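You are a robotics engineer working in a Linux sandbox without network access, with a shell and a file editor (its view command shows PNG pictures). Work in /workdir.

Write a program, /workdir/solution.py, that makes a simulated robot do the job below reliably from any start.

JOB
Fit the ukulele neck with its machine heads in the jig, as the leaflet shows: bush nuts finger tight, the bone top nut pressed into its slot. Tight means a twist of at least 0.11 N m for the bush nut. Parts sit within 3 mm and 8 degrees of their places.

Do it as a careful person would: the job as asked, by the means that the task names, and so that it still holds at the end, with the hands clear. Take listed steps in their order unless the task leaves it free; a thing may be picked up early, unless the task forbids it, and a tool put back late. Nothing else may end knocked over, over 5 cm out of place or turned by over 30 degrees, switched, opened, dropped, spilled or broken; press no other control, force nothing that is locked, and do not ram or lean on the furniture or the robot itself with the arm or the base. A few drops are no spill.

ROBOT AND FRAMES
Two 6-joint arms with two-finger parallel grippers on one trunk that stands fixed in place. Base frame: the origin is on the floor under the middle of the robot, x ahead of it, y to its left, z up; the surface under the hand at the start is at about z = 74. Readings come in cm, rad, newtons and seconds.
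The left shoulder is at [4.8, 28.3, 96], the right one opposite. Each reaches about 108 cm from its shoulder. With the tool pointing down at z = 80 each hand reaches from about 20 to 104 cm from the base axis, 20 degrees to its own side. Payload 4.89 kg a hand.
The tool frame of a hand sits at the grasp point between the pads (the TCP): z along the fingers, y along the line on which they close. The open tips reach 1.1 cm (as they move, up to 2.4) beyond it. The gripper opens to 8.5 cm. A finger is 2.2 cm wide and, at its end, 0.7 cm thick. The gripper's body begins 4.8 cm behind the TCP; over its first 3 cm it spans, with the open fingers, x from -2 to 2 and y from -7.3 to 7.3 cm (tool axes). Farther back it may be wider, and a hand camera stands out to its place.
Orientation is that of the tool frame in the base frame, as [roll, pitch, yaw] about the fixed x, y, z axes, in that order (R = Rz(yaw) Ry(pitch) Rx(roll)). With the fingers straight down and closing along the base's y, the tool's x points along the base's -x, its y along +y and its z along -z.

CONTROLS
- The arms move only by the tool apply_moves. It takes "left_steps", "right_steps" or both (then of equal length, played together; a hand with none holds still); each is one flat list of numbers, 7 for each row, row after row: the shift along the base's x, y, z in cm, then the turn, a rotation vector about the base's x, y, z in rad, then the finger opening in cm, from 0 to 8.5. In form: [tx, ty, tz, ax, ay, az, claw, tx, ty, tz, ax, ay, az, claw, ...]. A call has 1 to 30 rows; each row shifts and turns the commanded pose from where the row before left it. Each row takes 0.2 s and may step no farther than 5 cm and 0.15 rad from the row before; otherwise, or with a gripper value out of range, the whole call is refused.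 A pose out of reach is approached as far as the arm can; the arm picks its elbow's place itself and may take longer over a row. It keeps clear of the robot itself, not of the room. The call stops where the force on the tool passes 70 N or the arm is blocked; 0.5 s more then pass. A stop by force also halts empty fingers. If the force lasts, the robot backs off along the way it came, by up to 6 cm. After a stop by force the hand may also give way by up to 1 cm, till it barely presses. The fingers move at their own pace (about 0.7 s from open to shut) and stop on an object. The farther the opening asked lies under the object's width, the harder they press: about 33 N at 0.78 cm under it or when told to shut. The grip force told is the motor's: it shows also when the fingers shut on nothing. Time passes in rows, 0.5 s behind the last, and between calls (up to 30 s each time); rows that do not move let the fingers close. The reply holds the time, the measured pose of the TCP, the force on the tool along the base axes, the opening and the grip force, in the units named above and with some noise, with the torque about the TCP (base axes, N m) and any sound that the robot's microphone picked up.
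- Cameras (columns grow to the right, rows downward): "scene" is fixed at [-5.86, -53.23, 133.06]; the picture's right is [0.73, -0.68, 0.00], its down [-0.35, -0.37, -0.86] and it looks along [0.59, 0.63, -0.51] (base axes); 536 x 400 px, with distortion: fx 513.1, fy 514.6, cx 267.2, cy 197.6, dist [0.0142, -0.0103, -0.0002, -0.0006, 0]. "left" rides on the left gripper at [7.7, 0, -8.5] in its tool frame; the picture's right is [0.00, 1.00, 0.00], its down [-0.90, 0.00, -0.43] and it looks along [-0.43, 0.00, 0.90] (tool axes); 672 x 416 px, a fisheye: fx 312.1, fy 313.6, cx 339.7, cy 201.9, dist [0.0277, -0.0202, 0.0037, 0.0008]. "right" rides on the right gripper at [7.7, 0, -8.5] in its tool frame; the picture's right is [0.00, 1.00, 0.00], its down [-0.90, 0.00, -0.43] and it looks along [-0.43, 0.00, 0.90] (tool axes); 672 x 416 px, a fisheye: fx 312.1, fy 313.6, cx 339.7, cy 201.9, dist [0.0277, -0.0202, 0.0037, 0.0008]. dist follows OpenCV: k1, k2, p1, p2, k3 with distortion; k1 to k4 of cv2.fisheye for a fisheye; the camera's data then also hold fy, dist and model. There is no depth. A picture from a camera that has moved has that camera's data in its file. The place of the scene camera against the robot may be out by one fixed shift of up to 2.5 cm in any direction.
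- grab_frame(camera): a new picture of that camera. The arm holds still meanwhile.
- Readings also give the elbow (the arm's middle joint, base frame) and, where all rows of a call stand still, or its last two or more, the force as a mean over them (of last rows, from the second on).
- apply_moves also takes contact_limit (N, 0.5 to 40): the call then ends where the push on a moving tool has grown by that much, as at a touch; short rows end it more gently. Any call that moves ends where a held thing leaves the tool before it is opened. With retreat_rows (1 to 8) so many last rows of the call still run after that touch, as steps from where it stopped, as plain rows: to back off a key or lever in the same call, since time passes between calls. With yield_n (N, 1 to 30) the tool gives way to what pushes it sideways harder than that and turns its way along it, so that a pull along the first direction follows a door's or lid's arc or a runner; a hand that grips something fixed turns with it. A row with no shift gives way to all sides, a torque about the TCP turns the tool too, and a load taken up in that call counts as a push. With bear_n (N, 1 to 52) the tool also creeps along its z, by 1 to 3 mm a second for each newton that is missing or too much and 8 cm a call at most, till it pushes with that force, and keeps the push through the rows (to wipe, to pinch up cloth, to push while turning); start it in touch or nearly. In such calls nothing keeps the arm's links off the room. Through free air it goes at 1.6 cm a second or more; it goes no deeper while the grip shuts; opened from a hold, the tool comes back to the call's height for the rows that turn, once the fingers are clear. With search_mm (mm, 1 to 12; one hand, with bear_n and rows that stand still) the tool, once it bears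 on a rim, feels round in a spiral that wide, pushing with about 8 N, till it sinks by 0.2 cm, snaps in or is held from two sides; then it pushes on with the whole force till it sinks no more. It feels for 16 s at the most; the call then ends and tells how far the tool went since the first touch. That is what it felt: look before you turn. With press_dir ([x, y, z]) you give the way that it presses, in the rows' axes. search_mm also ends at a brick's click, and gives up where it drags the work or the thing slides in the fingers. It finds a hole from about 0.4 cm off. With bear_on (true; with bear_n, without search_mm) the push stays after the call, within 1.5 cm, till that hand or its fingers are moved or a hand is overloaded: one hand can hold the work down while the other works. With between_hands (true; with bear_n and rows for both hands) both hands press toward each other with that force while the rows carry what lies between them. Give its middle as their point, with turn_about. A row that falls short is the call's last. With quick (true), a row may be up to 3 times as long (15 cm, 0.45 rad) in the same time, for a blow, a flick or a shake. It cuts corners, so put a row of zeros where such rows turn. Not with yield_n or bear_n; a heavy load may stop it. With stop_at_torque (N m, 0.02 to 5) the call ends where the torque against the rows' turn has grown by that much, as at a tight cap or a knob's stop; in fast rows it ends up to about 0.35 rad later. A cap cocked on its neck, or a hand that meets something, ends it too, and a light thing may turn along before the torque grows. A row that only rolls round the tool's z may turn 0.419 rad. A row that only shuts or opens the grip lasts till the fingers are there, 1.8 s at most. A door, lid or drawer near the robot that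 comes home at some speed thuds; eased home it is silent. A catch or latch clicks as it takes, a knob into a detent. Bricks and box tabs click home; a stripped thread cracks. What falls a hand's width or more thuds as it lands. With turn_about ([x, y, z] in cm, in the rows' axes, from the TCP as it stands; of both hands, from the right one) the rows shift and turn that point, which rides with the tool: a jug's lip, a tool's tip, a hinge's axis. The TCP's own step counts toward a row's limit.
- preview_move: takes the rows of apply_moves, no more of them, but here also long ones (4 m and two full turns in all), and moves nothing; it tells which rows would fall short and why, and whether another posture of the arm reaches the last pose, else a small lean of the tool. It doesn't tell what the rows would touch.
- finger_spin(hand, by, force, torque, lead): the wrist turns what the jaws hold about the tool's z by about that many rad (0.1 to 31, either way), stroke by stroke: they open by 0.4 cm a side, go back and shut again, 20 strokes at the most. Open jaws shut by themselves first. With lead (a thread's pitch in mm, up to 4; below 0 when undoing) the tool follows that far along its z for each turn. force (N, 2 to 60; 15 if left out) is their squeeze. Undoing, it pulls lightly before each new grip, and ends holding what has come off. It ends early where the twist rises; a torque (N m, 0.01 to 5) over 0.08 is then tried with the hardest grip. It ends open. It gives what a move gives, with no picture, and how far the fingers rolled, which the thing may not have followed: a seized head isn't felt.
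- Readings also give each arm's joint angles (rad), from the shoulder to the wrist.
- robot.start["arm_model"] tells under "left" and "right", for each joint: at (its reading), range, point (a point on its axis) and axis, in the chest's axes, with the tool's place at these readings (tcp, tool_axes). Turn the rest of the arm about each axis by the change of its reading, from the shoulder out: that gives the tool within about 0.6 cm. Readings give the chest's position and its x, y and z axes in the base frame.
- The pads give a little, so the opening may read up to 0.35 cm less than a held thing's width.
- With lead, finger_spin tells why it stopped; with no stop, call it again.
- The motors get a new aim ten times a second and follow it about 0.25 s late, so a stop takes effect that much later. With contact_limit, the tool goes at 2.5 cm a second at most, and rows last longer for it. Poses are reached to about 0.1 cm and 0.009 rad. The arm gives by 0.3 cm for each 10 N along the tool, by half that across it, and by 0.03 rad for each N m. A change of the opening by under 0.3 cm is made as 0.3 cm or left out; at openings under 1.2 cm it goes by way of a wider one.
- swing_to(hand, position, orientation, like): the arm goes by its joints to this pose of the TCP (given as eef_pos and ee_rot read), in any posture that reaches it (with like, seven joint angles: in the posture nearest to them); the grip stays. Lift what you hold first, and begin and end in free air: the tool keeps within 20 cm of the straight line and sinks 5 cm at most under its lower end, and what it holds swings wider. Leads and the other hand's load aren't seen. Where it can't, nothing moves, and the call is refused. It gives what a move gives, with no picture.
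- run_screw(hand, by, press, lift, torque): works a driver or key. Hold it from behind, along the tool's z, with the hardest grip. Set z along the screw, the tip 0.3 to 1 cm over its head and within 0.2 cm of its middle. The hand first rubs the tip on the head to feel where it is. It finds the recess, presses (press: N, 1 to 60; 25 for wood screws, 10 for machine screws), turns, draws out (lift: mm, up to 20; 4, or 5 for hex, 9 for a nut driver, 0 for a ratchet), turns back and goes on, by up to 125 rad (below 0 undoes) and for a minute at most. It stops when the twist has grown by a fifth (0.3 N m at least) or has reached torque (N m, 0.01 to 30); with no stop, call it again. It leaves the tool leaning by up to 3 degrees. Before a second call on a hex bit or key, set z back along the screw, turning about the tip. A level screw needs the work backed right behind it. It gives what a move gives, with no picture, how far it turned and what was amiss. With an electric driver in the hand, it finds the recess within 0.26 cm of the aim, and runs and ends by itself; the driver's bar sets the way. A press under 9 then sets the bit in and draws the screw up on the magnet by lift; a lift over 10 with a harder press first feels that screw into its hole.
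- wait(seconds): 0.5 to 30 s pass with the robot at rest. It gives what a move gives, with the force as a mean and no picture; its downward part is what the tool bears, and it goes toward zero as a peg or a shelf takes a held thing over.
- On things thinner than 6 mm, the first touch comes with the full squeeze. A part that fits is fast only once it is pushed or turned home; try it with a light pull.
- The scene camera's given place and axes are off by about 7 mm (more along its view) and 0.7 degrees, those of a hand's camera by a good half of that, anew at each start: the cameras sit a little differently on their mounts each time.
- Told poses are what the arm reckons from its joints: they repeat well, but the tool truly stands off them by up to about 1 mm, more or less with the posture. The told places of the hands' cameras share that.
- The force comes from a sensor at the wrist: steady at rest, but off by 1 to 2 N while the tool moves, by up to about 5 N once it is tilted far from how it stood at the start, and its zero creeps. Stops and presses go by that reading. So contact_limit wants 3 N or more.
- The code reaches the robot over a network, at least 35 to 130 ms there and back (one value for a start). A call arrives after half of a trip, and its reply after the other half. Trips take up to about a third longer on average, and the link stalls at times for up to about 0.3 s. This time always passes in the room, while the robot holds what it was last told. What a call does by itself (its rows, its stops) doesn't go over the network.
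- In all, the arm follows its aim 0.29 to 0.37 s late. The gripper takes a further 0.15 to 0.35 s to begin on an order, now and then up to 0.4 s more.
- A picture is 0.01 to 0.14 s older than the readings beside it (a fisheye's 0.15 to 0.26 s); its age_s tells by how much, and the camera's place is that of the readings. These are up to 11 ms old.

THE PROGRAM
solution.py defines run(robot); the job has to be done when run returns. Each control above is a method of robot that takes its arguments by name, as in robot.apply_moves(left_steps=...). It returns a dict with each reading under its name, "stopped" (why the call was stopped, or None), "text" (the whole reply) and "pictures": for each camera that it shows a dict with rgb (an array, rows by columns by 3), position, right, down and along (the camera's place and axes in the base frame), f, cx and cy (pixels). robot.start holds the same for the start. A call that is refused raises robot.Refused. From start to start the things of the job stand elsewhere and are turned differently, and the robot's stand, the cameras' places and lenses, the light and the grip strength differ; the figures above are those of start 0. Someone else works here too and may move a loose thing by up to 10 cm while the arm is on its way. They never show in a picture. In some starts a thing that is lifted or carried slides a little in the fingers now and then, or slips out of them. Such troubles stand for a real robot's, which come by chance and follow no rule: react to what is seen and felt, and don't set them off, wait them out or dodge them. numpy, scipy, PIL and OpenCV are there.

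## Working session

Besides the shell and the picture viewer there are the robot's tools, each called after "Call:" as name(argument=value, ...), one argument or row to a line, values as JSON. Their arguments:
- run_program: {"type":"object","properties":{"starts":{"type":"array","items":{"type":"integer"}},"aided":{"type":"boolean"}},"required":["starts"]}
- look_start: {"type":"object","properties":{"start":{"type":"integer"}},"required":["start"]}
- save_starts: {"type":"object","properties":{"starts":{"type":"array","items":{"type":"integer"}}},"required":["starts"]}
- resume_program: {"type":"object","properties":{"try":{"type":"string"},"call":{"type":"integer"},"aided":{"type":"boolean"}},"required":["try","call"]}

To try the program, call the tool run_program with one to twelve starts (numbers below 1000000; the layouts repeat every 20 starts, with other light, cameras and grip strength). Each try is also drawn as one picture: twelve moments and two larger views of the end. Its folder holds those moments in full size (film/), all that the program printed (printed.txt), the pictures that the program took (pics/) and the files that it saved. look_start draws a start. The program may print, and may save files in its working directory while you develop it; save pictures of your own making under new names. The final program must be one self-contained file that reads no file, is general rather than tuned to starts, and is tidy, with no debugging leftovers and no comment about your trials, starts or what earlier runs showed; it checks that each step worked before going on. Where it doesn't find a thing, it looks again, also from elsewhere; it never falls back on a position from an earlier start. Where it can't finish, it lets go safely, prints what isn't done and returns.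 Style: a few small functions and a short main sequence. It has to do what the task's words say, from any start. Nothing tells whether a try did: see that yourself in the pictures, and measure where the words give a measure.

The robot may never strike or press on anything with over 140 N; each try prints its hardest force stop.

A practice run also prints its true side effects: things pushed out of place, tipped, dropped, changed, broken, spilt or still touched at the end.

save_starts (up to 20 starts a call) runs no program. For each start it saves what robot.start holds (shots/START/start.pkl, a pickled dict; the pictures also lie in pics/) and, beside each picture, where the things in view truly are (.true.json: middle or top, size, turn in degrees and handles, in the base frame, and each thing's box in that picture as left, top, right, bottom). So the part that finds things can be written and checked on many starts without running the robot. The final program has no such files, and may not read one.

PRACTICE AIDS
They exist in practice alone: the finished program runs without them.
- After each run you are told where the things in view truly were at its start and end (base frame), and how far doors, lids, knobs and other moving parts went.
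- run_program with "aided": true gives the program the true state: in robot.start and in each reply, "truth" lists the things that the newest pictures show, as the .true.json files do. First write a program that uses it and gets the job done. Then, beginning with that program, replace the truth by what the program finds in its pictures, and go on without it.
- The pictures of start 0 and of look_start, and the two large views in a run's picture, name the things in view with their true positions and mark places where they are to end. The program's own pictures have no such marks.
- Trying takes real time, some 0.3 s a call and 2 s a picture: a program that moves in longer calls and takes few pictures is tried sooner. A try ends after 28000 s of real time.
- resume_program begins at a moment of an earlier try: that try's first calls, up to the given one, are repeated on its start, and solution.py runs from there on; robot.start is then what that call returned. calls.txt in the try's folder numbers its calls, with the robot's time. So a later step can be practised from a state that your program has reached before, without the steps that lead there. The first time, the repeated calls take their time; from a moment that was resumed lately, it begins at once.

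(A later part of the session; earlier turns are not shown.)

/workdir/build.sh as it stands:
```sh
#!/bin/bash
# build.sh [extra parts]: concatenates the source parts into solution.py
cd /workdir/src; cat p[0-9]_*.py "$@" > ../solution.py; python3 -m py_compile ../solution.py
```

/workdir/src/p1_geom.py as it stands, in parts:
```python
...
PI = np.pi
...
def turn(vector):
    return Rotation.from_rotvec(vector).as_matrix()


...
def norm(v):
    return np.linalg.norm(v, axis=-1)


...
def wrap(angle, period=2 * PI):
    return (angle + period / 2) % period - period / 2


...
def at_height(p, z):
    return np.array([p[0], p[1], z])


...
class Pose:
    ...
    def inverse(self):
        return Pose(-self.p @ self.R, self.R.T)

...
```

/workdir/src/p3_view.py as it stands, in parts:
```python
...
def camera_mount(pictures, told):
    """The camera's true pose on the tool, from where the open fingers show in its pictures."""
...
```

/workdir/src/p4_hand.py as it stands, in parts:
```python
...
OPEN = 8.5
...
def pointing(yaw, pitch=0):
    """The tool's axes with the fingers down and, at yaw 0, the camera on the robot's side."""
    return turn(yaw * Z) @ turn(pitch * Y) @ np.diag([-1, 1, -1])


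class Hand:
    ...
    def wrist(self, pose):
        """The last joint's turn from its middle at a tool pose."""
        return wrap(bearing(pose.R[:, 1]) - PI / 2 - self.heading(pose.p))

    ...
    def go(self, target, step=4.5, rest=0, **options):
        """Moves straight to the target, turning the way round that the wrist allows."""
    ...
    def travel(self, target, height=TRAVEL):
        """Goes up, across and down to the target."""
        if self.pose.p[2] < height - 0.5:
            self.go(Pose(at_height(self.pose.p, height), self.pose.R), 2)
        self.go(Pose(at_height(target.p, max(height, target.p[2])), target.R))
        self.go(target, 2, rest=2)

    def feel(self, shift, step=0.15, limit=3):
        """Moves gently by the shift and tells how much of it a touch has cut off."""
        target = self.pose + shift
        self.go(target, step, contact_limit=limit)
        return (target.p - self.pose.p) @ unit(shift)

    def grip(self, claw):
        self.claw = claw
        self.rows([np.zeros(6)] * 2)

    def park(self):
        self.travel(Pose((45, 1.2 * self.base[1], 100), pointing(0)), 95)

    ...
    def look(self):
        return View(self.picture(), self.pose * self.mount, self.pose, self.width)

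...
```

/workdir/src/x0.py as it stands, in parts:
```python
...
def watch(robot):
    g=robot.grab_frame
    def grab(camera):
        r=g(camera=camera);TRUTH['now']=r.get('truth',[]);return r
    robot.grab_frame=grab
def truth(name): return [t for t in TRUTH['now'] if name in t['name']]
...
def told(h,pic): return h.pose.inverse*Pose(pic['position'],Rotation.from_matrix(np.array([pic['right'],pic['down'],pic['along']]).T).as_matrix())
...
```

Call:
run_program(
  starts=[20,40,60,80],
  aided=true,
)

```text
start 20: the program ran to its end; ended at 58 s after 30 calls; force stops 0; side effects: uke head3 is still touched; picture: runs/013_start20/film.png
truly, at the start (base frame, cm): ukulele neck middle [41.0, -5.2, 76.7], turned -90.0 degrees; machine head middle [60.1, 23.1, 76.3], turned 54.0 degrees; bush washer middle [53.3, -7.5, 75.7], turned -90.0 degrees; machine head middle [52.2, 16.7, 76.3], turned -58.0 degrees; bush washer middle [53.3, -11.7, 75.7], turned -90.0 degrees; machine head middle [50.1, 26.0, 76.3], turned 55.0 degrees; bush washer middle [53.3, -15.9, 75.7], turned -90.0 degrees; machine head middle [49.7, 0.7, 76.3], turned -60.0 degrees; bush washer middle [53.3, -20.1, 75.7], turned -90.0 degrees; bush nut middle [34.4, -1.8, 74.4], turned -151.0 degrees; bush nut middle [35.4, 2.8, 74.4], turned -4.0 degrees; bush nut middle [48.7, 11.0, 74.4], turned -80.0 degrees; bush nut middle [52.0, -4.2, 74.9], turned -76.0 degrees; bone top nut middle [57.0, -30.0, 74.5], turned -153.0 degrees; address label middle [58.8, 34.0, 81.5], turned -90.0 degrees; back plate middle [62.0, -48.0, 74.8], turned -90.0 degrees
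truly, at the end (base frame, cm): ukulele neck middle [41.0, -5.2, 76.7], turned -90.0 degrees; machine head middle [60.1, 23.1, 76.3], turned 54.0 degrees; bush washer middle [53.3, -7.5, 75.7], turned -90.0 degrees; machine head middle [52.2, 16.7, 76.3], turned -58.0 degrees; bush washer middle [53.3, -11.7, 75.7], turned -90.0 degrees; machine head middle [50.1, 26.0, 76.3], turned 55.0 degrees; bush washer middle [53.3, -15.9, 75.7], turned -90.0 degrees; machine head middle [49.7, 0.8, 85.3], turned -60.0 degrees; bush washer middle [53.3, -20.1, 75.7], turned -90.0 degrees; bush nut middle [34.4, -1.8, 74.4], turned -151.0 degrees; bush nut middle [35.4, 2.8, 74.4], turned -4.0 degrees; bush nut middle [48.7, 11.0, 74.4], turned -80.0 degrees; bush nut middle [52.0, -4.2, 74.9], turned -76.0 degrees; bone top nut middle [57.0, -30.0, 74.5], turned -153.0 degrees; neck stand middle [41.0, -6.8, 74.8], turned -90.0 degrees; fittings board middle [51.5, -16.5, 74.8], turned -90.0 degrees
27.8 0.96 [1.5 0.2 2.2] -1 0 
32.2 0.96 [1.5 0.2 2.1] 0 0 
36.4 0.96 [1.5 0.2 2.1] -1 1 
40.6 0.96 [1.4 0.2 2.1] 0 0 
44.9 0.96 [1.4 0.2 2.1] 0 0 
49.1 0.96 [1.5 0.2 2.2] 0 1 
53.3 0.96 [1.5 0.2 2.1] 0 0 
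57.7 0.96 [1.5 0.1 2.1] 0 0

start 40: the program ran to its end; ended at 58 s after 30 calls; force stops 0; side effects: uke head3 is still touched; picture: runs/013_start40/film.png
truly, at the start (base frame, cm): ukulele neck middle [41.0, -5.2, 76.7], turned -90.0 degrees; machine head middle [60.1, 23.0, 76.3], turned 54.0 degrees; bush washer middle [53.3, -7.5, 75.7], turned -90.0 degrees; machine head middle [52.2, 16.6, 76.3], turned -58.0 degrees; bush washer middle [53.3, -11.7, 75.7], turned -90.0 degrees; machine head middle [50.1, 26.0, 76.3], turned 55.0 degrees; bush washer middle [53.3, -15.9, 75.7], turned -90.0 degrees; machine head middle [49.7, 0.7, 76.3], turned -60.0 degrees; bush washer middle [53.3, -20.1, 75.7], turned -90.0 degrees; bush nut middle [34.4, -1.8, 74.4], turned -151.0 degrees; bush nut middle [35.4, 2.8, 74.4], turned -4.0 degrees; bush nut middle [48.7, 11.0, 74.4], turned -80.0 degrees; bush nut middle [52.0, -4.2, 74.9], turned -76.0 degrees; bone top nut middle [57.0, -30.0, 74.5], turned -153.0 degrees; address label middle [58.8, 34.0, 81.5], turned -90.0 degrees; fittings board middle [51.5, -16.5, 74.8], turned -90.0 degrees
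truly, at the end (base frame, cm): ukulele neck middle [41.0, -5.2, 76.7], turned -90.0 degrees; machine head middle [60.1, 23.0, 76.3], turned 54.0 degrees; bush washer middle [53.3, -7.5, 75.7], turned -90.0 degrees; machine head middle [52.2, 16.6, 76.3], turned -58.0 degrees; bush washer middle [53.3, -11.7, 75.7], turned -90.0 degrees; machine head middle [50.1, 26.0, 76.3], turned 55.0 degrees; bush washer middle [53.3, -15.9, 75.7], turned -90.0 degrees; machine head middle [49.6, 0.6, 84.0], turned -62.0 degrees; bush washer middle [53.3, -20.1, 75.7], turned -90.0 degrees; bush nut middle [34.4, -1.8, 74.4], turned -151.0 degrees; bush nut middle [35.4, 2.8, 74.4], turned -4.0 degrees; bush nut middle [48.7, 11.0, 74.4], turned -80.0 degrees; bush nut middle [52.0, -4.2, 74.9], turned -76.0 degrees; bone top nut middle [57.0, -30.0, 74.5], turned -153.0 degrees; neck stand middle [41.0, -6.8, 74.8], turned -90.0 degrees; fittings board middle [51.5, -16.5, 74.8], turned -90.0 degrees
28.4 0.95 [1.3 0.3 3.4] -2 19 
32.6 0.95 [1.3 0.2 3.5] -3 19 
36.8 0.95 [1.3 0.3 3.4] -3 19 
41.1 0.95 [1.3 0.2 3.4] -2 19 
45.3 0.95 [1.3 0.3 3.5] -3 19 
49.6 0.95 [1.2 0.2 3.4] -3 19 
53.9 0.95 [1.3 0.2 3.5] -2 19 
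58.1 0.95 [1.3 0.2 3.4] -2 19

start 60: the program ran to its end; ended at 57 s after 30 calls; force stops 0; side effects: uke head3 is still touched; picture: runs/013_start60/film.png
truly, at the start (base frame, cm): ukulele neck middle [41.0, -5.2, 76.7], turned -90.0 degrees; machine head middle [60.1, 23.0, 76.3], turned 54.0 degrees; bush washer middle [53.3, -7.5, 75.7], turned -90.0 degrees; machine head middle [52.2, 16.6, 76.3], turned -58.0 degrees; bush washer middle [53.3, -11.7, 75.7], turned -90.0 degrees; machine head middle [50.1, 26.0, 76.3], turned 55.0 degrees; bush washer middle [53.3, -15.9, 75.7], turned -90.0 degrees; machine head middle [49.7, 0.7, 76.3], turned -60.0 degrees; bush washer middle [53.3, -20.1, 75.7], turned -90.0 degrees; bush nut middle [34.4, -1.8, 74.4], turned -151.0 degrees; bush nut middle [35.4, 2.8, 74.4], turned -4.0 degrees; bush nut middle [48.7, 11.0, 74.4], turned -80.0 degrees; bush nut middle [52.0, -4.2, 74.9], turned -76.0 degrees; bone top nut middle [57.0, -30.0, 74.5], turned -153.0 degrees; address label middle [58.8, 34.0, 81.5], turned -90.0 degrees; label feeder middle [63.1, 34.0, 77.7], turned -90.0 degrees
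truly, at the end (base frame, cm): ukulele neck middle [41.0, -5.2, 76.7], turned -90.0 degrees; machine head middle [60.1, 23.0, 76.3], turned 54.0 degrees; bush washer middle [53.3, -7.5, 75.7], turned -90.0 degrees; machine head middle [52.2, 16.6, 76.3], turned -58.0 degrees; bush washer middle [53.3, -11.7, 75.7], turned -90.0 degrees; machine head middle [50.1, 26.0, 76.3], turned 55.0 degrees; bush washer middle [53.3, -15.9, 75.7], turned -90.0 degrees; machine head middle [49.6, 0.7, 85.3], turned -60.0 degrees; bush washer middle [53.3, -20.1, 75.7], turned -90.0 degrees; bush nut middle [34.4, -1.8, 74.4], turned -151.0 degrees; bush nut middle [35.4, 2.8, 74.4], turned -4.0 degrees; bush nut middle [48.7, 11.0, 74.4], turned -80.0 degrees; bush nut middle [52.0, -4.2, 74.9], turned -76.0 degrees; bone top nut middle [57.0, -30.0, 74.5], turned -153.0 degrees; neck stand middle [41.0, -6.8, 74.8], turned -90.0 degrees; fittings board middle [51.5, -16.5, 74.8], turned -90.0 degrees
28.2 0.97 [1.4 0.1 2. ] 0 0 
32.3 0.97 [1.4 0.2 2. ] 0 0 
36.4 0.97 [1.3 0.2 2.1] 0 0 
40.5 0.97 [1.4 0.2 2. ] 0 0 
44.6 0.97 [1.3 0.2 2. ] 0 0 
48.8 0.97 [1.3 0.2 2. ] 0 0 
52.9 0.97 [1.3 0.2 2. ] 0 0 
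57.0 0.97 [1.3 0.2 2. ] 0 0

start 80: the program ran to its end; ended at 57 s after 30 calls; force stops 0; side effects: uke head3 is still touched; picture: runs/013_start80/film.png
truly, at the start (base frame, cm): ukulele neck middle [41.0, -5.2, 76.7], turned -90.0 degrees; machine head middle [60.1, 23.1, 76.3], turned 54.0 degrees; bush washer middle [53.3, -7.5, 75.7], turned -90.0 degrees; machine head middle [52.2, 16.7, 76.3], turned -58.0 degrees; bush washer middle [53.3, -11.7, 75.7], turned -90.0 degrees; machine head middle [50.1, 26.0, 76.3], turned 55.0 degrees; bush washer middle [53.3, -15.9, 75.7], turned -90.0 degrees; machine head middle [49.7, 0.7, 76.3], turned -60.0 degrees; bush washer middle [53.3, -20.1, 75.7], turned -90.0 degrees; bush nut middle [34.4, -1.8, 74.4], turned -151.0 degrees; bush nut middle [35.4, 2.8, 74.4], turned -4.0 degrees; bush nut middle [48.7, 11.0, 74.4], turned -80.0 degrees; bush nut middle [52.0, -4.2, 74.9], turned -76.0 degrees; bone top nut middle [57.0, -30.0, 74.5], turned -153.0 degrees; address label middle [58.8, 34.0, 81.5], turned -90.0 degrees; label feeder middle [63.1, 34.0, 77.7], turned -90.0 degrees
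truly, at the end (base frame, cm): ukulele neck middle [41.0, -5.2, 76.7], turned -90.0 degrees; machine head middle [60.1, 23.1, 76.3], turned 54.0 degrees; bush washer middle [53.3, -7.5, 75.7], turned -90.0 degrees; machine head middle [52.2, 16.7, 76.3], turned -58.0 degrees; bush washer middle [53.3, -11.7, 75.7], turned -90.0 degrees; machine head middle [50.1, 26.0, 76.3], turned 55.0 degrees; bush washer middle [53.3, -15.9, 75.7], turned -90.0 degrees; machine head middle [49.9, 0.5, 85.3], turned -70.0 degrees; bush washer middle [53.3, -20.1, 75.7], turned -90.0 degrees; bush nut middle [34.4, -1.8, 74.4], turned -151.0 degrees; bush nut middle [35.4, 2.8, 74.4], turned -4.0 degrees; bush nut middle [48.7, 11.0, 74.4], turned -80.0 degrees; bush nut middle [52.0, -4.2, 74.9], turned -76.0 degrees; bone top nut middle [57.0, -30.0, 74.5], turned -153.0 degrees; neck stand middle [41.0, -6.8, 74.8], turned -90.0 degrees; fittings board middle [51.5, -16.5, 74.8], turned -90.0 degrees
27.7 0.96 [1.4 0.1 2. ] -1 0 
31.9 0.96 [1.5 0.2 2. ] 0 0 
36.1 0.96 [1.5 0.3 2.1] -6 1 
40.5 0.96 [1.4 0.5 2.1] -10 2 
44.7 0.96 [1.4 0.4 2. ] -11 2 
49.0 0.96 [1.4 0.4 2. ] -10 2 
53.2 0.96 [1.4 0.5 2.1] -11 2 
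57.4 0.96 [1.5 0.5 2. ] -11 2
```

```bash
cd /workdir && cat > src/x2.py <<'E'
def run(robot):
    watch(robot);h,R=Hand(robot,'left'),Hand(robot,'right');pic=robot.start['pictures']['left'];q,h.mount=camera_mount([pic],told(h,pic));R.park()
    out=[]
    for n,c in enumerate(([48.4,.15,74],[50.85,16.05,74],[51.1,25.05,74])):
        c=np.array(c);h.claw=OPEN
        for mode in (('bush','body')*2)[n%2:][:3]:
            h.travel(Pose(at_height(c,85),h.pose.R),85);h.look()
            t=min(truth('machine'),key=lambda t:norm(t['centre']-c))
            if t['tilt']>3 or abs(t['centre'][2]-76.3)>.2: break
            Rz=turn(np.radians(t['yaw']+90)*Z);c=at_height(t['centre'],74)-Rz@[1.5,-.2,0]
            yaw=np.radians(t['yaw']+90)+PI;T=Pose(c+(2.42+(1.25 if mode=='bush' else .2))*Z,pointing(yaw))
            if abs(h.wrist(T))>2.9: T=Pose(T.p,pointing(yaw+PI))
            sg=-np.sign(h.wrist(T));h.claw=3.2;h.travel(T+4*Z,85);h.feel(-4*Z,.4);h.grip(0);T=h.pose
            def rel():
                h.look();t=max(truth('machine'),key=lambda t:t['centre'][2]);return np.r_[h.pose.inverse(t['centre']),np.degrees(wrap(np.radians(t['yaw']+90)-h.pose.yaw,PI)),t['tilt']]
            r0=T.inverse(t['centre']);line=f'{mode} w{h.width}:'
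            for rows in ([np.r_[0,0,1.5,0,0,0]]*5,[np.r_[.5,-.7,0,0,0,.14*sg]]*15,[np.r_[-.5,.7,0,0,0,-.14*sg]]*15):
                h.rows(rows);r=rel()
                if h.width<.3 or h.stopped: line+=' DROP'+str(h.stopped)[14:18];break
                line+=' '+(str(np.r_[(r[:3]-r0).round(1),r[3:].round()]) if norm(r[:3]-r0)>.25 or abs(r[3:]).max()>2.5 else 'ok')
            else: h.go(T+1.5*Z,2);h.feel(-1.6*Z,.3)
            h.grip(3.2);h.go(Pose(at_height(h.pose.p,85),h.pose.R),2);print(line)
E
./build.sh x0.py x2.py
```

```text
(no output)
```

Call:
run_program(
  starts=[0,40,80,100,120,140],
  aided=true,
)

```text
start 0: the program ran to its end; ended at 214 s after 145 calls; force stops 0; side effects: none; picture: runs/014_start0/film.png
truly, at the start (base frame, cm): ukulele neck middle [41.0, -5.2, 76.7], turned -90.0 degrees; machine head middle [60.1, 23.0, 76.3], turned 54.0 degrees; bush washer middle [53.3, -7.5, 75.7], turned -90.0 degrees; machine head middle [52.2, 16.6, 76.3], turned -58.0 degrees; bush washer middle [53.3, -11.7, 75.7], turned -90.0 degrees; machine head middle [50.1, 26.0, 76.3], turned 55.0 degrees; bush washer middle [53.3, -15.9, 75.7], turned -90.0 degrees; machine head middle [49.7, 0.7, 76.3], turned -60.0 degrees; bush washer middle [53.3, -20.1, 75.7], turned -90.0 degrees; bush nut middle [34.4, -1.8, 74.4], turned -151.0 degrees; bush nut middle [35.4, 2.8, 74.4], turned -4.0 degrees; bush nut middle [48.7, 11.0, 74.4], turned -80.0 degrees; bush nut middle [52.0, -4.2, 74.9], turned -76.0 degrees; bone top nut middle [57.0, -30.0, 74.5], turned -153.0 degrees; address label middle [58.8, 34.0, 81.5], turned -90.0 degrees; label feeder middle [63.1, 34.0, 77.7], turned -90.0 degrees
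truly, at the end (base frame, cm): ukulele neck middle [41.0, -5.2, 76.7], turned -90.0 degrees; machine head middle [60.1, 23.0, 76.3], turned 54.0 degrees; bush washer middle [53.3, -7.5, 75.7], turned -90.0 degrees; machine head middle [53.1, 6.1, 74.8], turned -63.0 degrees; bush washer middle [53.3, -11.7, 75.7], turned -90.0 degrees; machine head middle [50.2, 25.9, 76.3], turned 56.0 degrees; bush washer middle [53.3, -15.9, 75.7], turned -90.0 degrees; machine head middle [49.6, 7.8, 75.0], turned 131.0 degrees; bush washer middle [53.3, -20.1, 75.7], turned -90.0 degrees; bush nut middle [34.4, -1.8, 74.4], turned -151.0 degrees; bush nut middle [35.4, 2.8, 74.4], turned -4.0 degrees; bush nut middle [48.7, 11.0, 74.4], turned -80.0 degrees; bush nut middle [52.0, -4.2, 74.9], turned -76.0 degrees; bone top nut middle [57.0, -30.0, 74.5], turned -153.0 degrees; address label middle [58.8, 34.0, 81.5], turned -90.0 degrees; label feeder middle [63.1, 34.0, 77.7], turned -90.0 degrees
bush w0.96: ok [ 0.1 -0.2 -0.   5.   3. ] [ 0.1 -0.2  0.1  5.   3. ]
body w2.21: ok ok ok
bush w0.96: DROP 5 (
body w2.21: ok ok ok
bush w0.96: ok ok ok
body w2.21: ok DROP 13 
bush w0.96: ok ok ok
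body w2.21: ok ok ok
bush w0.96: ok ok ok

start 40: the program ran to its end; ended at 236 s after 153 calls; force stops 0; side effects: none; picture: runs/014_start40/film.png
truly, at the start (base frame, cm): ukulele neck middle [41.0, -5.2, 76.7], turned -90.0 degrees; machine head middle [60.1, 23.0, 76.3], turned 54.0 degrees; bush washer middle [53.3, -7.5, 75.7], turned -90.0 degrees; machine head middle [52.2, 16.6, 76.3], turned -58.0 degrees; bush washer middle [53.3, -11.7, 75.7], turned -90.0 degrees; machine head middle [50.1, 26.0, 76.3], turned 55.0 degrees; bush washer middle [53.3, -15.9, 75.7], turned -90.0 degrees; machine head middle [49.7, 0.7, 76.3], turned -60.0 degrees; bush washer middle [53.3, -20.1, 75.7], turned -90.0 degrees; bush nut middle [34.4, -1.8, 74.4], turned -151.0 degrees; bush nut middle [35.4, 2.8, 74.4], turned -4.0 degrees; bush nut middle [48.7, 11.0, 74.4], turned -80.0 degrees; bush nut middle [52.0, -4.2, 74.9], turned -76.0 degrees; bone top nut middle [57.0, -30.0, 74.5], turned -153.0 degrees; address label middle [58.8, 34.0, 81.5], turned -90.0 degrees; fittings board middle [51.5, -16.5, 74.8], turned -90.0 degrees
truly, at the end (base frame, cm): ukulele neck middle [41.0, -5.2, 76.7], turned -90.0 degrees; machine head middle [60.1, 23.0, 76.3], turned 54.0 degrees; bush washer middle [53.3, -7.5, 75.7], turned -90.0 degrees; machine head middle [48.4, 3.1, 76.2], turned -26.0 degrees; bush washer middle [53.3, -11.7, 75.7], turned -90.0 degrees; machine head middle [50.2, 26.0, 76.3], turned 57.0 degrees; bush washer middle [53.3, -15.9, 75.7], turned -90.0 degrees; machine head middle [49.9, 1.0, 76.3], turned -63.0 degrees; bush washer middle [53.3, -20.1, 75.7], turned -90.0 degrees; bush nut middle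 [34.4, -1.8, 74.4], turned -151.0 degrees; bush nut middle [35.4, 2.8, 74.4], turned -4.0 degrees; bush nut middle [48.7, 11.0, 74.4], turned -80.0 degrees; bush nut middle [52.0, -4.2, 74.9], turned -76.0 degrees; bone top nut middle [57.0, -30.0, 74.5], turned -153.0 degrees; address label middle [58.8, 34.0, 81.5], turned -90.0 degrees; label feeder middle [63.1, 34.0, 77.7], turned -90.0 degrees
bush w0.95: ok ok ok
body w2.19: ok ok ok
bush w0.95: ok ok ok
body w2.19: ok ok [ 0.1 -0.1  0.3  0.   3. ]
bush w0.95: ok ok ok
body w2.19: ok ok DROP 6 (
bush w0.95: ok ok ok
body w2.19: ok ok ok
bush w0.95: ok ok ok

start 80: the program ran to its end; ended at 234 s after 151 calls; force stops 0; side effects: none; picture: runs/014_start80/film.png
truly, at the start (base frame, cm): ukulele neck middle [41.0, -5.2, 76.7], turned -90.0 degrees; machine head middle [60.1, 23.1, 76.3], turned 54.0 degrees; bush washer middle [53.3, -7.5, 75.7], turned -90.0 degrees; machine head middle [52.2, 16.7, 76.3], turned -58.0 degrees; bush washer middle [53.3, -11.7, 75.7], turned -90.0 degrees; machine head middle [50.1, 26.0, 76.3], turned 55.0 degrees; bush washer middle [53.3, -15.9, 75.7], turned -90.0 degrees; machine head middle [49.7, 0.7, 76.3], turned -60.0 degrees; bush washer middle [53.3, -20.1, 75.7], turned -90.0 degrees; bush nut middle [34.4, -1.8, 74.4], turned -151.0 degrees; bush nut middle [35.4, 2.8, 74.4], turned -4.0 degrees; bush nut middle [48.7, 11.0, 74.4], turned -80.0 degrees; bush nut middle [52.0, -4.2, 74.9], turned -76.0 degrees; bone top nut middle [57.0, -30.0, 74.5], turned -153.0 degrees; address label middle [58.8, 34.0, 81.5], turned -90.0 degrees; label feeder middle [63.1, 34.0, 77.7], turned -90.0 degrees
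truly, at the end (base frame, cm): ukulele neck middle [41.0, -5.2, 76.7], turned -90.0 degrees; machine head middle [60.1, 23.1, 76.3], turned 54.0 degrees; bush washer middle [53.3, -7.5, 75.7], turned -90.0 degrees; machine head middle [51.8, -1.9, 74.8], turned -28.0 degrees; bush washer middle [53.3, -11.7, 75.7], turned -90.0 degrees; machine head middle [50.2, 26.0, 76.3], turned 56.0 degrees; bush washer middle [53.3, -15.9, 75.7], turned -90.0 degrees; machine head middle [49.6, 0.8, 76.3], turned -60.0 degrees; bush washer middle [53.3, -20.1, 75.7], turned -90.0 degrees; bush nut middle [34.4, -1.8, 74.4], turned -151.0 degrees; bush nut middle [35.4, 2.8, 74.4], turned -4.0 degrees; bush nut middle [48.7, 11.0, 74.4], turned -80.0 degrees; bush nut middle [51.8, -4.2, 74.8], turned -75.0 degrees; bone top nut middle [57.0, -30.0, 74.5], turned -153.0 degrees; address label middle [58.8, 34.0, 81.5], turned -90.0 degrees; label feeder middle [63.1, 34.0, 77.7], turned -90.0 degrees
bush w0.96: ok ok ok
body w2.21: ok ok ok
bush w0.96: ok ok ok
body w2.21: ok DROP 15 
bush w0.96: ok ok ok
body w2.21: ok ok ok
bush w0.96: ok ok ok
body w2.21: ok ok ok
bush w0.96: ok ok ok

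start 100: the program ran to its end; ended at 255 s after 155 calls; force stops 0; side effects: none; picture: runs/014_start100/film.png
truly, at the start (base frame, cm): ukulele neck middle [41.0, -5.2, 76.7], turned -90.0 degrees; machine head middle [60.1, 23.0, 76.3], turned 54.0 degrees; bush washer middle [53.3, -7.5, 75.7], turned -90.0 degrees; machine head middle [52.2, 16.6, 76.3], turned -58.0 degrees; bush washer middle [53.3, -11.7, 75.7], turned -90.0 degrees; machine head middle [50.1, 26.0, 76.3], turned 55.0 degrees; bush washer middle [53.3, -15.9, 75.7], turned -90.0 degrees; machine head middle [49.7, 0.7, 76.3], turned -60.0 degrees; bush washer middle [53.3, -20.1, 75.7], turned -90.0 degrees; bush nut middle [34.4, -1.8, 74.4], turned -151.0 degrees; bush nut middle [35.4, 2.8, 74.4], turned -4.0 degrees; bush nut middle [48.7, 11.0, 74.4], turned -80.0 degrees; bush nut middle [52.0, -4.2, 74.9], turned -76.0 degrees; bone top nut middle [57.0, -30.0, 74.5], turned -153.0 degrees; address label middle [58.8, 34.0, 81.5], turned -90.0 degrees; label feeder middle [63.1, 34.0, 77.7], turned -90.0 degrees
truly, at the end (base frame, cm): ukulele neck middle [41.0, -5.2, 76.7], turned -90.0 degrees; machine head middle [60.1, 23.0, 76.3], turned 54.0 degrees; bush washer middle [53.3, -7.5, 75.7], turned -90.0 degrees; machine head middle [52.2, 16.7, 76.3], turned -59.0 degrees; bush washer middle [53.3, -11.7, 75.7], turned -90.0 degrees; machine head middle [50.0, 25.8, 76.3], turned 52.0 degrees; bush washer middle [53.3, -15.9, 75.7], turned -90.0 degrees; machine head middle [49.7, 0.8, 76.3], turned -62.0 degrees; bush washer middle [53.3, -20.1, 75.7], turned -90.0 degrees; bush nut middle [34.4, -1.8, 74.4], turned -151.0 degrees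; bush nut middle [35.4, 2.8, 74.4], turned -4.0 degrees; bush nut middle [48.7, 11.0, 74.4], turned -80.0 degrees; bush nut middle [52.0, -4.2, 74.9], turned -76.0 degrees; bone top nut middle [57.0, -30.0, 74.5], turned -153.0 degrees; address label middle [58.8, 34.0, 81.5], turned -90.0 degrees; label feeder middle [63.1, 34.0, 77.7], turned -90.0 degrees
bush w0.95: ok ok ok
body w2.21: ok ok ok
bush w0.95: ok ok ok
body w2.21: ok ok ok
bush w0.95: ok ok ok
body w2.21: ok ok ok
bush w0.95: ok ok ok
body w2.21: ok ok ok
bush w0.95: ok ok ok

start 120: the program ran to its end; ended at 244 s after 151 calls; force stops 0; side effects: none; picture: runs/014_start120/film.png
truly, at the start (base frame, cm): ukulele neck middle [41.0, -5.2, 76.7], turned -90.0 degrees; machine head middle [60.1, 23.0, 76.3], turned 54.0 degrees; bush washer middle [53.3, -7.5, 75.7], turned -90.0 degrees; machine head middle [52.2, 16.6, 76.3], turned -58.0 degrees; bush washer middle [53.3, -11.7, 75.7], turned -90.0 degrees; machine head middle [50.1, 26.0, 76.3], turned 55.0 degrees; bush washer middle [53.3, -15.9, 75.7], turned -90.0 degrees; machine head middle [49.7, 0.7, 76.3], turned -60.0 degrees; bush washer middle [53.3, -20.1, 75.7], turned -90.0 degrees; bush nut middle [34.4, -1.8, 74.4], turned -151.0 degrees; bush nut middle [35.4, 2.8, 74.4], turned -4.0 degrees; bush nut middle [48.7, 11.0, 74.4], turned -80.0 degrees; bush nut middle [52.0, -4.2, 74.9], turned -76.0 degrees; bone top nut middle [57.0, -30.0, 74.5], turned -153.0 degrees; address label middle [58.8, 34.0, 81.5], turned -90.0 degrees; label feeder middle [63.1, 34.0, 77.7], turned -90.0 degrees
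truly, at the end (base frame, cm): ukulele neck middle [41.0, -5.2, 76.7], turned -90.0 degrees; machine head middle [60.1, 23.0, 76.3], turned 54.0 degrees; bush washer middle [53.3, -7.5, 75.7], turned -90.0 degrees; machine head middle [56.0, 9.2, 76.3], turned 32.0 degrees; bush washer middle [53.3, -11.7, 75.7], turned -90.0 degrees; machine head middle [50.1, 26.1, 76.3], turned 50.0 degrees; bush washer middle [53.3, -15.9, 75.7], turned -90.0 degrees; machine head middle [49.6, 0.6, 76.3], turned -65.0 degrees; bush washer middle [53.3, -20.1, 75.7], turned -90.0 degrees; bush nut middle [34.4, -1.8, 74.4], turned -151.0 degrees; bush nut middle [35.4, 2.8, 74.4], turned -4.0 degrees; bush nut middle [48.7, 11.0, 74.4], turned -80.0 degrees; bush nut middle [52.0, -4.2, 74.9], turned -76.0 degrees; bone top nut middle [57.0, -30.0, 74.5], turned -153.0 degrees; address label middle [58.8, 34.0, 81.5], turned -90.0 degrees; label feeder middle [63.1, 34.0, 77.7], turned -90.0 degrees
bush w0.97: ok [ 0.1  0.1  0.1 -5.   2. ] [ 0.   0.1  0.1 -4.   2. ]
body w2.19: ok ok ok
bush w0.97: ok ok ok
body w2.19: ok DROP 15 
bush w0.97: ok ok ok
body w0.97: ok ok ok
bush w0.97: ok ok ok
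body w2.19: ok ok ok
bush w0.97: ok ok ok

start 140: the program ran to its end; ended at 251 s after 155 calls; force stops 0; side effects: none; picture: runs/014_start140/film.png
truly, at the start (base frame, cm): ukulele neck middle [41.0, -5.2, 76.7], turned -90.0 degrees; machine head middle [60.1, 23.0, 76.3], turned 54.0 degrees; bush washer middle [53.3, -7.5, 75.7], turned -90.0 degrees; machine head middle [52.2, 16.6, 76.3], turned -58.0 degrees; bush washer middle [53.3, -11.7, 75.7], turned -90.0 degrees; machine head middle [50.1, 26.0, 76.3], turned 55.0 degrees; bush washer middle [53.3, -15.9, 75.7], turned -90.0 degrees; machine head middle [49.7, 0.7, 76.3], turned -60.0 degrees; bush washer middle [53.3, -20.1, 75.7], turned -90.0 degrees; bush nut middle [34.4, -1.8, 74.4], turned -151.0 degrees; bush nut middle [35.4, 2.8, 74.4], turned -4.0 degrees; bush nut middle [48.7, 11.0, 74.4], turned -80.0 degrees; bush nut middle [52.0, -4.2, 74.9], turned -76.0 degrees; bone top nut middle [57.0, -30.0, 74.5], turned -153.0 degrees; address label middle [58.8, 34.0, 81.5], turned -90.0 degrees; fittings board middle [51.5, -16.5, 74.8], turned -90.0 degrees
truly, at the end (base frame, cm): ukulele neck middle [41.0, -5.2, 76.7], turned -90.0 degrees; machine head middle [60.1, 23.0, 76.3], turned 54.0 degrees; bush washer middle [53.3, -7.5, 75.7], turned -90.0 degrees; machine head middle [52.2, 16.5, 76.3], turned -58.0 degrees; bush washer middle [53.3, -11.7, 75.7], turned -90.0 degrees; machine head middle [50.0, 25.8, 76.3], turned 52.0 degrees; bush washer middle [53.3, -15.9, 75.7], turned -90.0 degrees; machine head middle [49.7, 0.9, 76.3], turned -58.0 degrees; bush washer middle [53.3, -20.1, 75.7], turned -90.0 degrees; bush nut middle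 [34.4, -1.8, 74.4], turned -151.0 degrees; bush nut middle [35.4, 2.8, 74.4], turned -4.0 degrees; bush nut middle [48.7, 11.0, 74.4], turned -80.0 degrees; bush nut middle [52.0, -4.2, 74.9], turned -76.0 degrees; bone top nut middle [57.0, -30.0, 74.5], turned -153.0 degrees; address label middle [58.8, 34.0, 81.5], turned -90.0 degrees; label feeder middle [63.1, 34.0, 77.7], turned -90.0 degrees
bush w0.97: ok ok ok
body w2.2: ok ok ok
bush w0.97: ok ok ok
body w2.2: ok ok ok
bush w0.97: ok ok ok
body w2.2: ok [ 0.1  0.   0.3 -0.   3. ] [ 0.1  0.   0.3 -0.   4. ]
bush w0.97: ok [ 0.   0.   1.9 -1.  24. ] [ 0.  -0.   1.9 -1.  24. ]
body w2.2: ok ok ok
bush w0.97: ok ok ok
```

```bash
cd /workdir && awk '{if(NR>1)printf "%s:%.1f%s ",$1,$2-p,substr($4,1,1); p=$2}' runs/014_start80/calls.txt | cut -c1-900; cat > src/x2.py <<'E'
def run(robot):
    watch(robot);h=Hand(robot,'left');h.claw=0;h.mount=Pose();print(h.pose,h.width)
    robot.wait(seconds=.7)
    for s in (1,-1)*3:
        h.rows([s*np.r_[.5,-.7,0,0,0,.14]]*15);print(h.reply['time'],h.width,h.stopped)
        if h.width<.3: break
E
./build.sh x0.py x2.py
```

```text
2:1.3a 3:2.7a 4:1.3a 5:0.1g 6:4.5a 7:1.5a 8:2.9a 9:1.7a 10:1.7a 11:0.1g 12:3.7a 13:0.0g 14:3.7a 15:0.1g 16:1.3a 17:2.1a 18:1.5a 19:1.6a 20:0.9a 21:1.3a 22:0.0g 23:1.0a 24:1.7a 25:2.9a 26:1.7a 27:1.7a 28:0.0g 29:3.7a 30:0.1g 31:3.7a 32:0.1g 33:1.3a 34:2.2a 35:1.5a 36:1.7a 37:0.9a 38:1.3a 39:0.1g 40:0.9a 41:1.5a 42:2.9a 43:1.5a 44:1.7a 45:0.1g 46:3.7a 47:0.1g 48:3.7a 49:0.1g 50:1.3a 51:2.1a 52:1.7a 53:1.5a 54:2.2a 55:1.3a 56:0.1g 57:1.6a 58:1.7a 59:2.9a 60:1.7a 61:1.7a 62:0.1g 63:3.6a 64:0.1g 65:1.7a 66:0.9a 67:1.3a 68:1.3a 69:0.1g 70:1.1a 71:1.5a 72:2.9a 73:1.7a 74:1.7a 75:0.1g 76:3.7a 77:0.0g 78:4.0a 79:0.0g 80:1.4a 81:2.2a 82:1.5a 83:1.5a 84:0.9a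 85:1.4a 86:0.0g 87:0.9a 88:1.8a 89:2.9a 90:1.6a 91:1.7a 92:0.0g 93:3.8a 94:0.0g 95:3.8a 96:0.0g 97:1.8a 98:2.1a 99:1.6a 100:1.6a 101:1.8a 102:1.3a 103:0.0g 104:1.7a 105:1.5a 106:2.9a 107:1.7a 108:1.7a 109:0.0g 110:3.8a 111:0.0g 112:3.7a 113:0.1
```

Call:
resume_program(
  try="014_start80",
  call=62,
)

```text
start 80: the program ran to its end; ended at 103 s after 2 calls; force stops 0; side effects: none; picture: runs/015_start80/film.png
truly, at the start (base frame, cm): ukulele neck middle [41.0, -5.2, 76.7], turned -90.0 degrees; machine head middle [60.1, 23.1, 76.3], turned 54.0 degrees; bush washer middle [53.3, -7.5, 75.7], turned -90.0 degrees; machine head middle [52.2, 16.7, 76.3], turned -58.0 degrees; bush washer middle [53.3, -11.7, 75.7], turned -90.0 degrees; machine head middle [50.1, 26.0, 76.3], turned 55.0 degrees; bush washer middle [53.3, -15.9, 75.7], turned -90.0 degrees; machine head middle [49.7, 0.7, 76.3], turned -60.0 degrees; bush washer middle [53.3, -20.1, 75.7], turned -90.0 degrees; bush nut middle [34.4, -1.8, 74.4], turned -151.0 degrees; bush nut middle [35.4, 2.8, 74.4], turned -4.0 degrees; bush nut middle [48.7, 11.0, 74.4], turned -80.0 degrees; bush nut middle [52.0, -4.2, 74.9], turned -76.0 degrees; bone top nut middle [57.0, -30.0, 74.5], turned -153.0 degrees; address label middle [58.8, 34.0, 81.5], turned -90.0 degrees; label feeder middle [63.1, 34.0, 77.7], turned -90.0 degrees
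truly, at the end (base frame, cm): ukulele neck middle [41.0, -5.2, 76.7], turned -90.0 degrees; machine head middle [60.1, 23.1, 76.3], turned 54.0 degrees; bush washer middle [53.3, -7.5, 75.7], turned -90.0 degrees; machine head middle [49.5, 1.8, 75.1], turned -65.0 degrees; bush washer middle [53.3, -11.7, 75.7], turned -90.0 degrees; machine head middle [50.1, 26.0, 76.3], turned 55.0 degrees; bush washer middle [53.3, -15.9, 75.7], turned -90.0 degrees; machine head middle [49.3, 0.2, 76.2], turned -80.0 degrees; bush washer middle [53.3, -20.1, 75.7], turned -90.0 degrees; bush nut middle [34.4, -1.8, 74.4], turned -151.0 degrees; bush nut middle [35.4, 2.8, 74.4], turned -4.0 degrees; bush nut middle [48.7, 11.0, 74.4], turned -80.0 degrees; bush nut middle [52.0, -4.2, 74.9], turned -76.0 degrees; bone top nut middle [57.0, -30.0, 74.5], turned -153.0 degrees; neck stand middle [41.0, -6.8, 74.8], turned -90.0 degrees; fittings board middle [51.5, -16.5, 74.8], turned -90.0 degrees
<[50.85 16.09 84.19] yaw 32.3 tilt 179.7> 2.21
103.0 0.0 stopped in row 15 (left hand): the held thing left the tool; the commanded pose is now the measured one
```

```bash
cd /workdir && cat > src/x2.py <<'E'
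def run(robot):
    watch(robot);h=Hand(robot,'left');h.claw=0;h.mount=Pose();print(h.pose,h.width)
    for name,row in (('shift',[.5,-.7,0,0,0,0]),('turn',[0,0,0,0,0,.14]),('mirror',[.5,-.7,0,0,0,-.06]),('slow',[.25,-.35,0,0,0,.07]),('other',[-.7,.3,0,0,0,.14]),('same',[.5,-.7,0,0,0,.14])):
        for s in (1,-1):
            h.rows([s*np.array(row)]*(30 if name=='slow' else 15));print(name,h.reply['time'],h.width,h.stopped)
            if h.width<.3: return
E
./build.sh x0.py x2.py
```

```text
(no output)
```

Call:
resume_program(
  try="014_start80",
  call=62,
)

```text
start 80: the program ran to its end; ended at 129 s after 8 calls; force stops 0; side effects: none; picture: runs/016_start80/film.png
truly, at the start (base frame, cm): ukulele neck middle [41.0, -5.2, 76.7], turned -90.0 degrees; machine head middle [60.1, 23.1, 76.3], turned 54.0 degrees; bush washer middle [53.3, -7.5, 75.7], turned -90.0 degrees; machine head middle [52.2, 16.7, 76.3], turned -58.0 degrees; bush washer middle [53.3, -11.7, 75.7], turned -90.0 degrees; machine head middle [50.1, 26.0, 76.3], turned 55.0 degrees; bush washer middle [53.3, -15.9, 75.7], turned -90.0 degrees; machine head middle [49.7, 0.7, 76.3], turned -60.0 degrees; bush washer middle [53.3, -20.1, 75.7], turned -90.0 degrees; bush nut middle [34.4, -1.8, 74.4], turned -151.0 degrees; bush nut middle [35.4, 2.8, 74.4], turned -4.0 degrees; bush nut middle [48.7, 11.0, 74.4], turned -80.0 degrees; bush nut middle [52.0, -4.2, 74.9], turned -76.0 degrees; bone top nut middle [57.0, -30.0, 74.5], turned -153.0 degrees; address label middle [58.8, 34.0, 81.5], turned -90.0 degrees; label feeder middle [63.1, 34.0, 77.7], turned -90.0 degrees
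truly, at the end (base frame, cm): ukulele neck middle [41.0, -5.2, 76.7], turned -90.0 degrees; machine head middle [60.1, 23.1, 76.3], turned 54.0 degrees; bush washer middle [53.3, -7.5, 75.7], turned -90.0 degrees; machine head middle [56.6, 1.3, 76.7], turned -19.0 degrees; bush washer middle [53.3, -11.7, 75.7], turned -90.0 degrees; machine head middle [50.1, 26.0, 76.3], turned 55.0 degrees; bush washer middle [53.3, -15.9, 75.7], turned -90.0 degrees; machine head middle [49.7, 0.8, 76.3], turned -60.0 degrees; bush washer middle [53.3, -20.1, 75.7], turned -90.0 degrees; bush nut middle [34.4, -1.8, 74.4], turned -151.0 degrees; bush nut middle [35.4, 2.8, 74.4], turned -4.0 degrees; bush nut middle [48.7, 11.0, 74.4], turned -80.0 degrees; bush nut middle [52.0, -4.2, 74.9], turned -76.0 degrees; bone top nut middle [57.0, -30.0, 74.5], turned -153.0 degrees; neck stand middle [41.0, -6.8, 74.8], turned -90.0 degrees; new board middle [52.5, -50.0, 75.2], turned -90.0 degrees
<[50.86 16.09 84.18] yaw 32.3 tilt 179.7> 2.21
shift 101.8 2.21 None
shift 105.5 2.21 None
turn 109.2 2.21 None
turn 113.0 2.21 None
mirror 116.7 2.21 None
mirror 120.4 2.21 None
slow 127.1 2.21 None
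slow 128.6 0.0 stopped in row 5 (left hand): the held thing left the tool; the commanded pose is now the measured one
```

```bash
cd /workdir && cat > src/x2.py <<'E'
def run(robot):
    watch(robot);h=Hand(robot,'left');h.claw=0;h.mount=Pose();row=np.array([.5,-.7,0,0,0,.14])
    h.rows([row]*9)
    for s in [1]*12+[-1]*12:
        h.rows([s*row/6]*3);h.look();t=max(truth('machine'),key=lambda t:t['centre'][2]);r=h.reply
        print(h.pose,h.width,r['left_ft_force'],h.pose.inverse(t['centre']).round(1),t['tilt'],r['left_joint angles'] if s<0 else '',h.stopped or '')
        if h.width<.3: print(r['text'][:300]);return
E
./build.sh x0.py x2.py
```

```text
(no output)
```

Call:
resume_program(
  try="014_start80",
  call=62,
  aided=true,
)

```text
start 80: the program ran to its end; ended at 134 s after 49 calls; force stops 0; side effects: uke head1 is still touched; picture: runs/017_start80/film.png
truly, at the start (base frame, cm): ukulele neck middle [41.0, -5.2, 76.7], turned -90.0 degrees; machine head middle [60.1, 23.1, 76.3], turned 54.0 degrees; bush washer middle [53.3, -7.5, 75.7], turned -90.0 degrees; machine head middle [52.2, 16.7, 76.3], turned -58.0 degrees; bush washer middle [53.3, -11.7, 75.7], turned -90.0 degrees; machine head middle [50.1, 26.0, 76.3], turned 55.0 degrees; bush washer middle [53.3, -15.9, 75.7], turned -90.0 degrees; machine head middle [49.7, 0.7, 76.3], turned -60.0 degrees; bush washer middle [53.3, -20.1, 75.7], turned -90.0 degrees; bush nut middle [34.4, -1.8, 74.4], turned -151.0 degrees; bush nut middle [35.4, 2.8, 74.4], turned -4.0 degrees; bush nut middle [48.7, 11.0, 74.4], turned -80.0 degrees; bush nut middle [52.0, -4.2, 74.9], turned -76.0 degrees; bone top nut middle [57.0, -30.0, 74.5], turned -153.0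 degrees; address label middle [58.8, 34.0, 81.5], turned -90.0 degrees; label feeder middle [63.1, 34.0, 77.7], turned -90.0 degrees
truly, at the end (base frame, cm): ukulele neck middle [41.0, -5.2, 76.7], turned -90.0 degrees; machine head middle [60.1, 23.1, 76.3], turned 54.0 degrees; bush washer middle [53.3, -7.5, 75.7], turned -90.0 degrees; machine head middle [55.2, 11.2, 83.8], turned 14.0 degrees; bush washer middle [53.3, -11.7, 75.7], turned -90.0 degrees; machine head middle [50.1, 26.0, 76.3], turned 55.0 degrees; bush washer middle [53.3, -15.9, 75.7], turned -90.0 degrees; machine head middle [49.7, 0.8, 76.3], turned -60.0 degrees; bush washer middle [53.3, -20.1, 75.7], turned -90.0 degrees; bush nut middle [34.4, -1.8, 74.4], turned -151.0 degrees; bush nut middle [35.4, 2.8, 74.4], turned -4.0 degrees; bush nut middle [48.7, 11.0, 74.4], turned -80.0 degrees; bush nut middle [52.0, -4.2, 74.9], turned -76.0 degrees; bone top nut middle [57.0, -30.0, 74.5], turned -153.0 degrees; neck stand middle [41.0, -6.8, 74.8], turned -90.0 degrees; address label middle [58.8, 34.0, 81.5], turned -90.0 degrees
.4] 0  
<[55.83  9.13 84.19] yaw 112.1 tilt 179.9> 2.21 [0.0, 0.9, -1.1] [1.4 0.2 0.4] 0  
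<[56.11  8.76 84.16] yaw 116.2 tilt 179.9> 2.21 [-0.3, 0.7, -0.7] [1.4 0.2 0.4] 0  
<[56.29  8.37 84.18] yaw 120.3 tilt 179.9> 2.21 [-0.8, 0.6, -1.5] [1.4 0.2 0.4] 0  
<[56.57  8.01 84.17] yaw 124.4 tilt 179.8> 2.21 [-0.7, 0.6, -0.5] [1.4 0.2 0.4] 0  
<[56.84  7.66 84.16] yaw 128.3 tilt 179.8> 2.21 [-0.3, 1.3, -1.1] [1.4 0.2 0.4] 0  
<[57.02  7.29 84.15] yaw 132.2 tilt 179.8> 2.21 [-0.4, 0.9, -1.3] [1.4 0.1 0.4] 0  
<[57.28  6.91 84.19] yaw 136.5 tilt 179.8> 2.21 [-0.3, 0.5, -0.7] [1.4 0.2 0.4] 0  
<[57.58  6.54 84.19] yaw 140.4 tilt 179.8> 2.21 [0.0, 0.5, -1.4] [1.4 0.2 0.4] 0  
<[57.81  6.22 84.17] yaw 144.3 tilt 179.8> 2.21 [-0.8, 0.8, -1.6] [1.4 0.2 0.4] 0  
<[58.03  5.88 84.13] yaw 148.6 tilt 179.8> 2.21 [-0.5, 0.8, -1.3] [1.4 0.1 0.4] 0  
<[58.22  5.5  84.21] yaw 152.5 tilt 179.8> 2.21 [-0.1, 0.8, -1.2] [1.4 0.2 0.4] 0  
<[58.03  5.81 84.17] yaw 148.6 tilt 179.9> 2.21 [-0.1, 0.4, -1.8] [1.4 0.2 0.4] 0 [0.396, 0.525, 0.0, 1.717, 2.243, 1.573, -0.152] 
<[57.78  6.2  84.19] yaw 144.4 tilt 179.9> 2.21 [0.3, 0.1, -1.1] [1.4 0.1 0.4] 0 [0.391, 0.517, 0.0, 1.733, 2.25, 1.573, -0.23] 
<[57.49  6.55 84.22] yaw 140.7 tilt 179.9> 2.21 [-0.5, 0.3, -1.7] [1.4 0.2 0.4] 0 [0.387, 0.506, 0.0, 1.747, 2.255, 1.573, -0.298] 
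<[57.28  6.89 84.2 ] yaw 136.6 tilt 179.9> 2.21 [-0.5, 0.0, -1.9] [1.4 0.2 0.4] 0 [0.384, 0.501, 0.0, 1.759, 2.26, 1.573, -0.374] 
<[57.02  7.3  84.2 ] yaw 132.5 tilt 179.9> 2.21 [0.0, -0.6, -0.9] [1.4 0.1 0.4] 0 [0.379, 0.492, 0.0, 1.773, 2.267, 1.573, -0.45] 
<[56.8   7.61 84.19] yaw 128.6 tilt 179.9> 2.21 [0.0, 0.3, -0.9] [1.4 0.2 0.4] 0 [0.375, 0.485, 0.0, 1.784, 2.271, 1.571, -0.522] 
<[56.56  7.96 84.17] yaw 124.5 tilt 179.9> 2.21 [-0.5, 0.7, -1.0] [1.4 0.2 0.4] 0 [0.372, 0.478, 0.0, 1.798, 2.278, 1.571, -0.599] 
<[56.3   8.36 84.24] yaw 120.4 tilt 179.9> 2.21 [0.5, 0.4, -1.3] [1.5 0.2 0.4] 0 [0.367, 0.468, 0.0, 1.812, 2.281, 1.571, -0.674] 
<[56.07  8.72 84.23] yaw 116.3 tilt 179.9> 2.21 [0.4, 0.2, -1.5] [1.4 0.1 0.4] 0 [0.361, 0.461, 0.0, 1.824, 2.286, 1.569, -0.75] 
<[55.8   9.11 84.18] yaw 112.4 tilt 179.9> 2.21 [0.1, 0.4, -1.6] [1.3 0.1 0.4] 0 [0.356, 0.454, 0.0, 1.836, 2.292, 1.569, -0.822] 
<[55.58  9.42 84.14] yaw 108.5 tilt 179.9> 2.21 [0.0, 1.1, -1.0] [1.4 0.2 0.3] 0 [0.353, 0.447, 0.0, 1.847, 2.297, 1.569, -0.895] 
<[55.36  9.81 84.24] yaw 104.4 tilt 179.8> 2.21 [0.7, 0.4, -1.5] [1.4 0.2 0.4] 0 [0.347, 0.438, 0.0, 1.861, 2.3, 1.569, -0.972]
```

```bash
cd /workdir && cat > src/x2.py <<'E'
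def run(robot):
    watch(robot);h,R=Hand(robot,'left'),Hand(robot,'right');h.mount=Pose();R.park()
    T=Pose([50.85,16.08,76.65],pointing(np.radians(212)));h.claw=3.2;h.travel(T+4*Z,85);h.feel(-4*Z,.4);h.grip(0);h.rows([np.r_[0,0,1.5,0,0,0]]*5)
    row=np.array([.5,-.7,0,0,0,.14]);h.rows([row]*9);print(h.width)
    for k in range(15):
        h.rows([row]*6+[-row]*6)
        if h.width<2 or k%5==4: h.look();t=max(truth('machine'),key=lambda t:t['centre'][2]);print(k,h.pose,h.width,h.pose.inverse(t['centre']).round(1),t['tilt'],h.stopped or '')
        if h.width<.3: return
E
./build.sh x0.py x2.py
```

```text
(no output)
```

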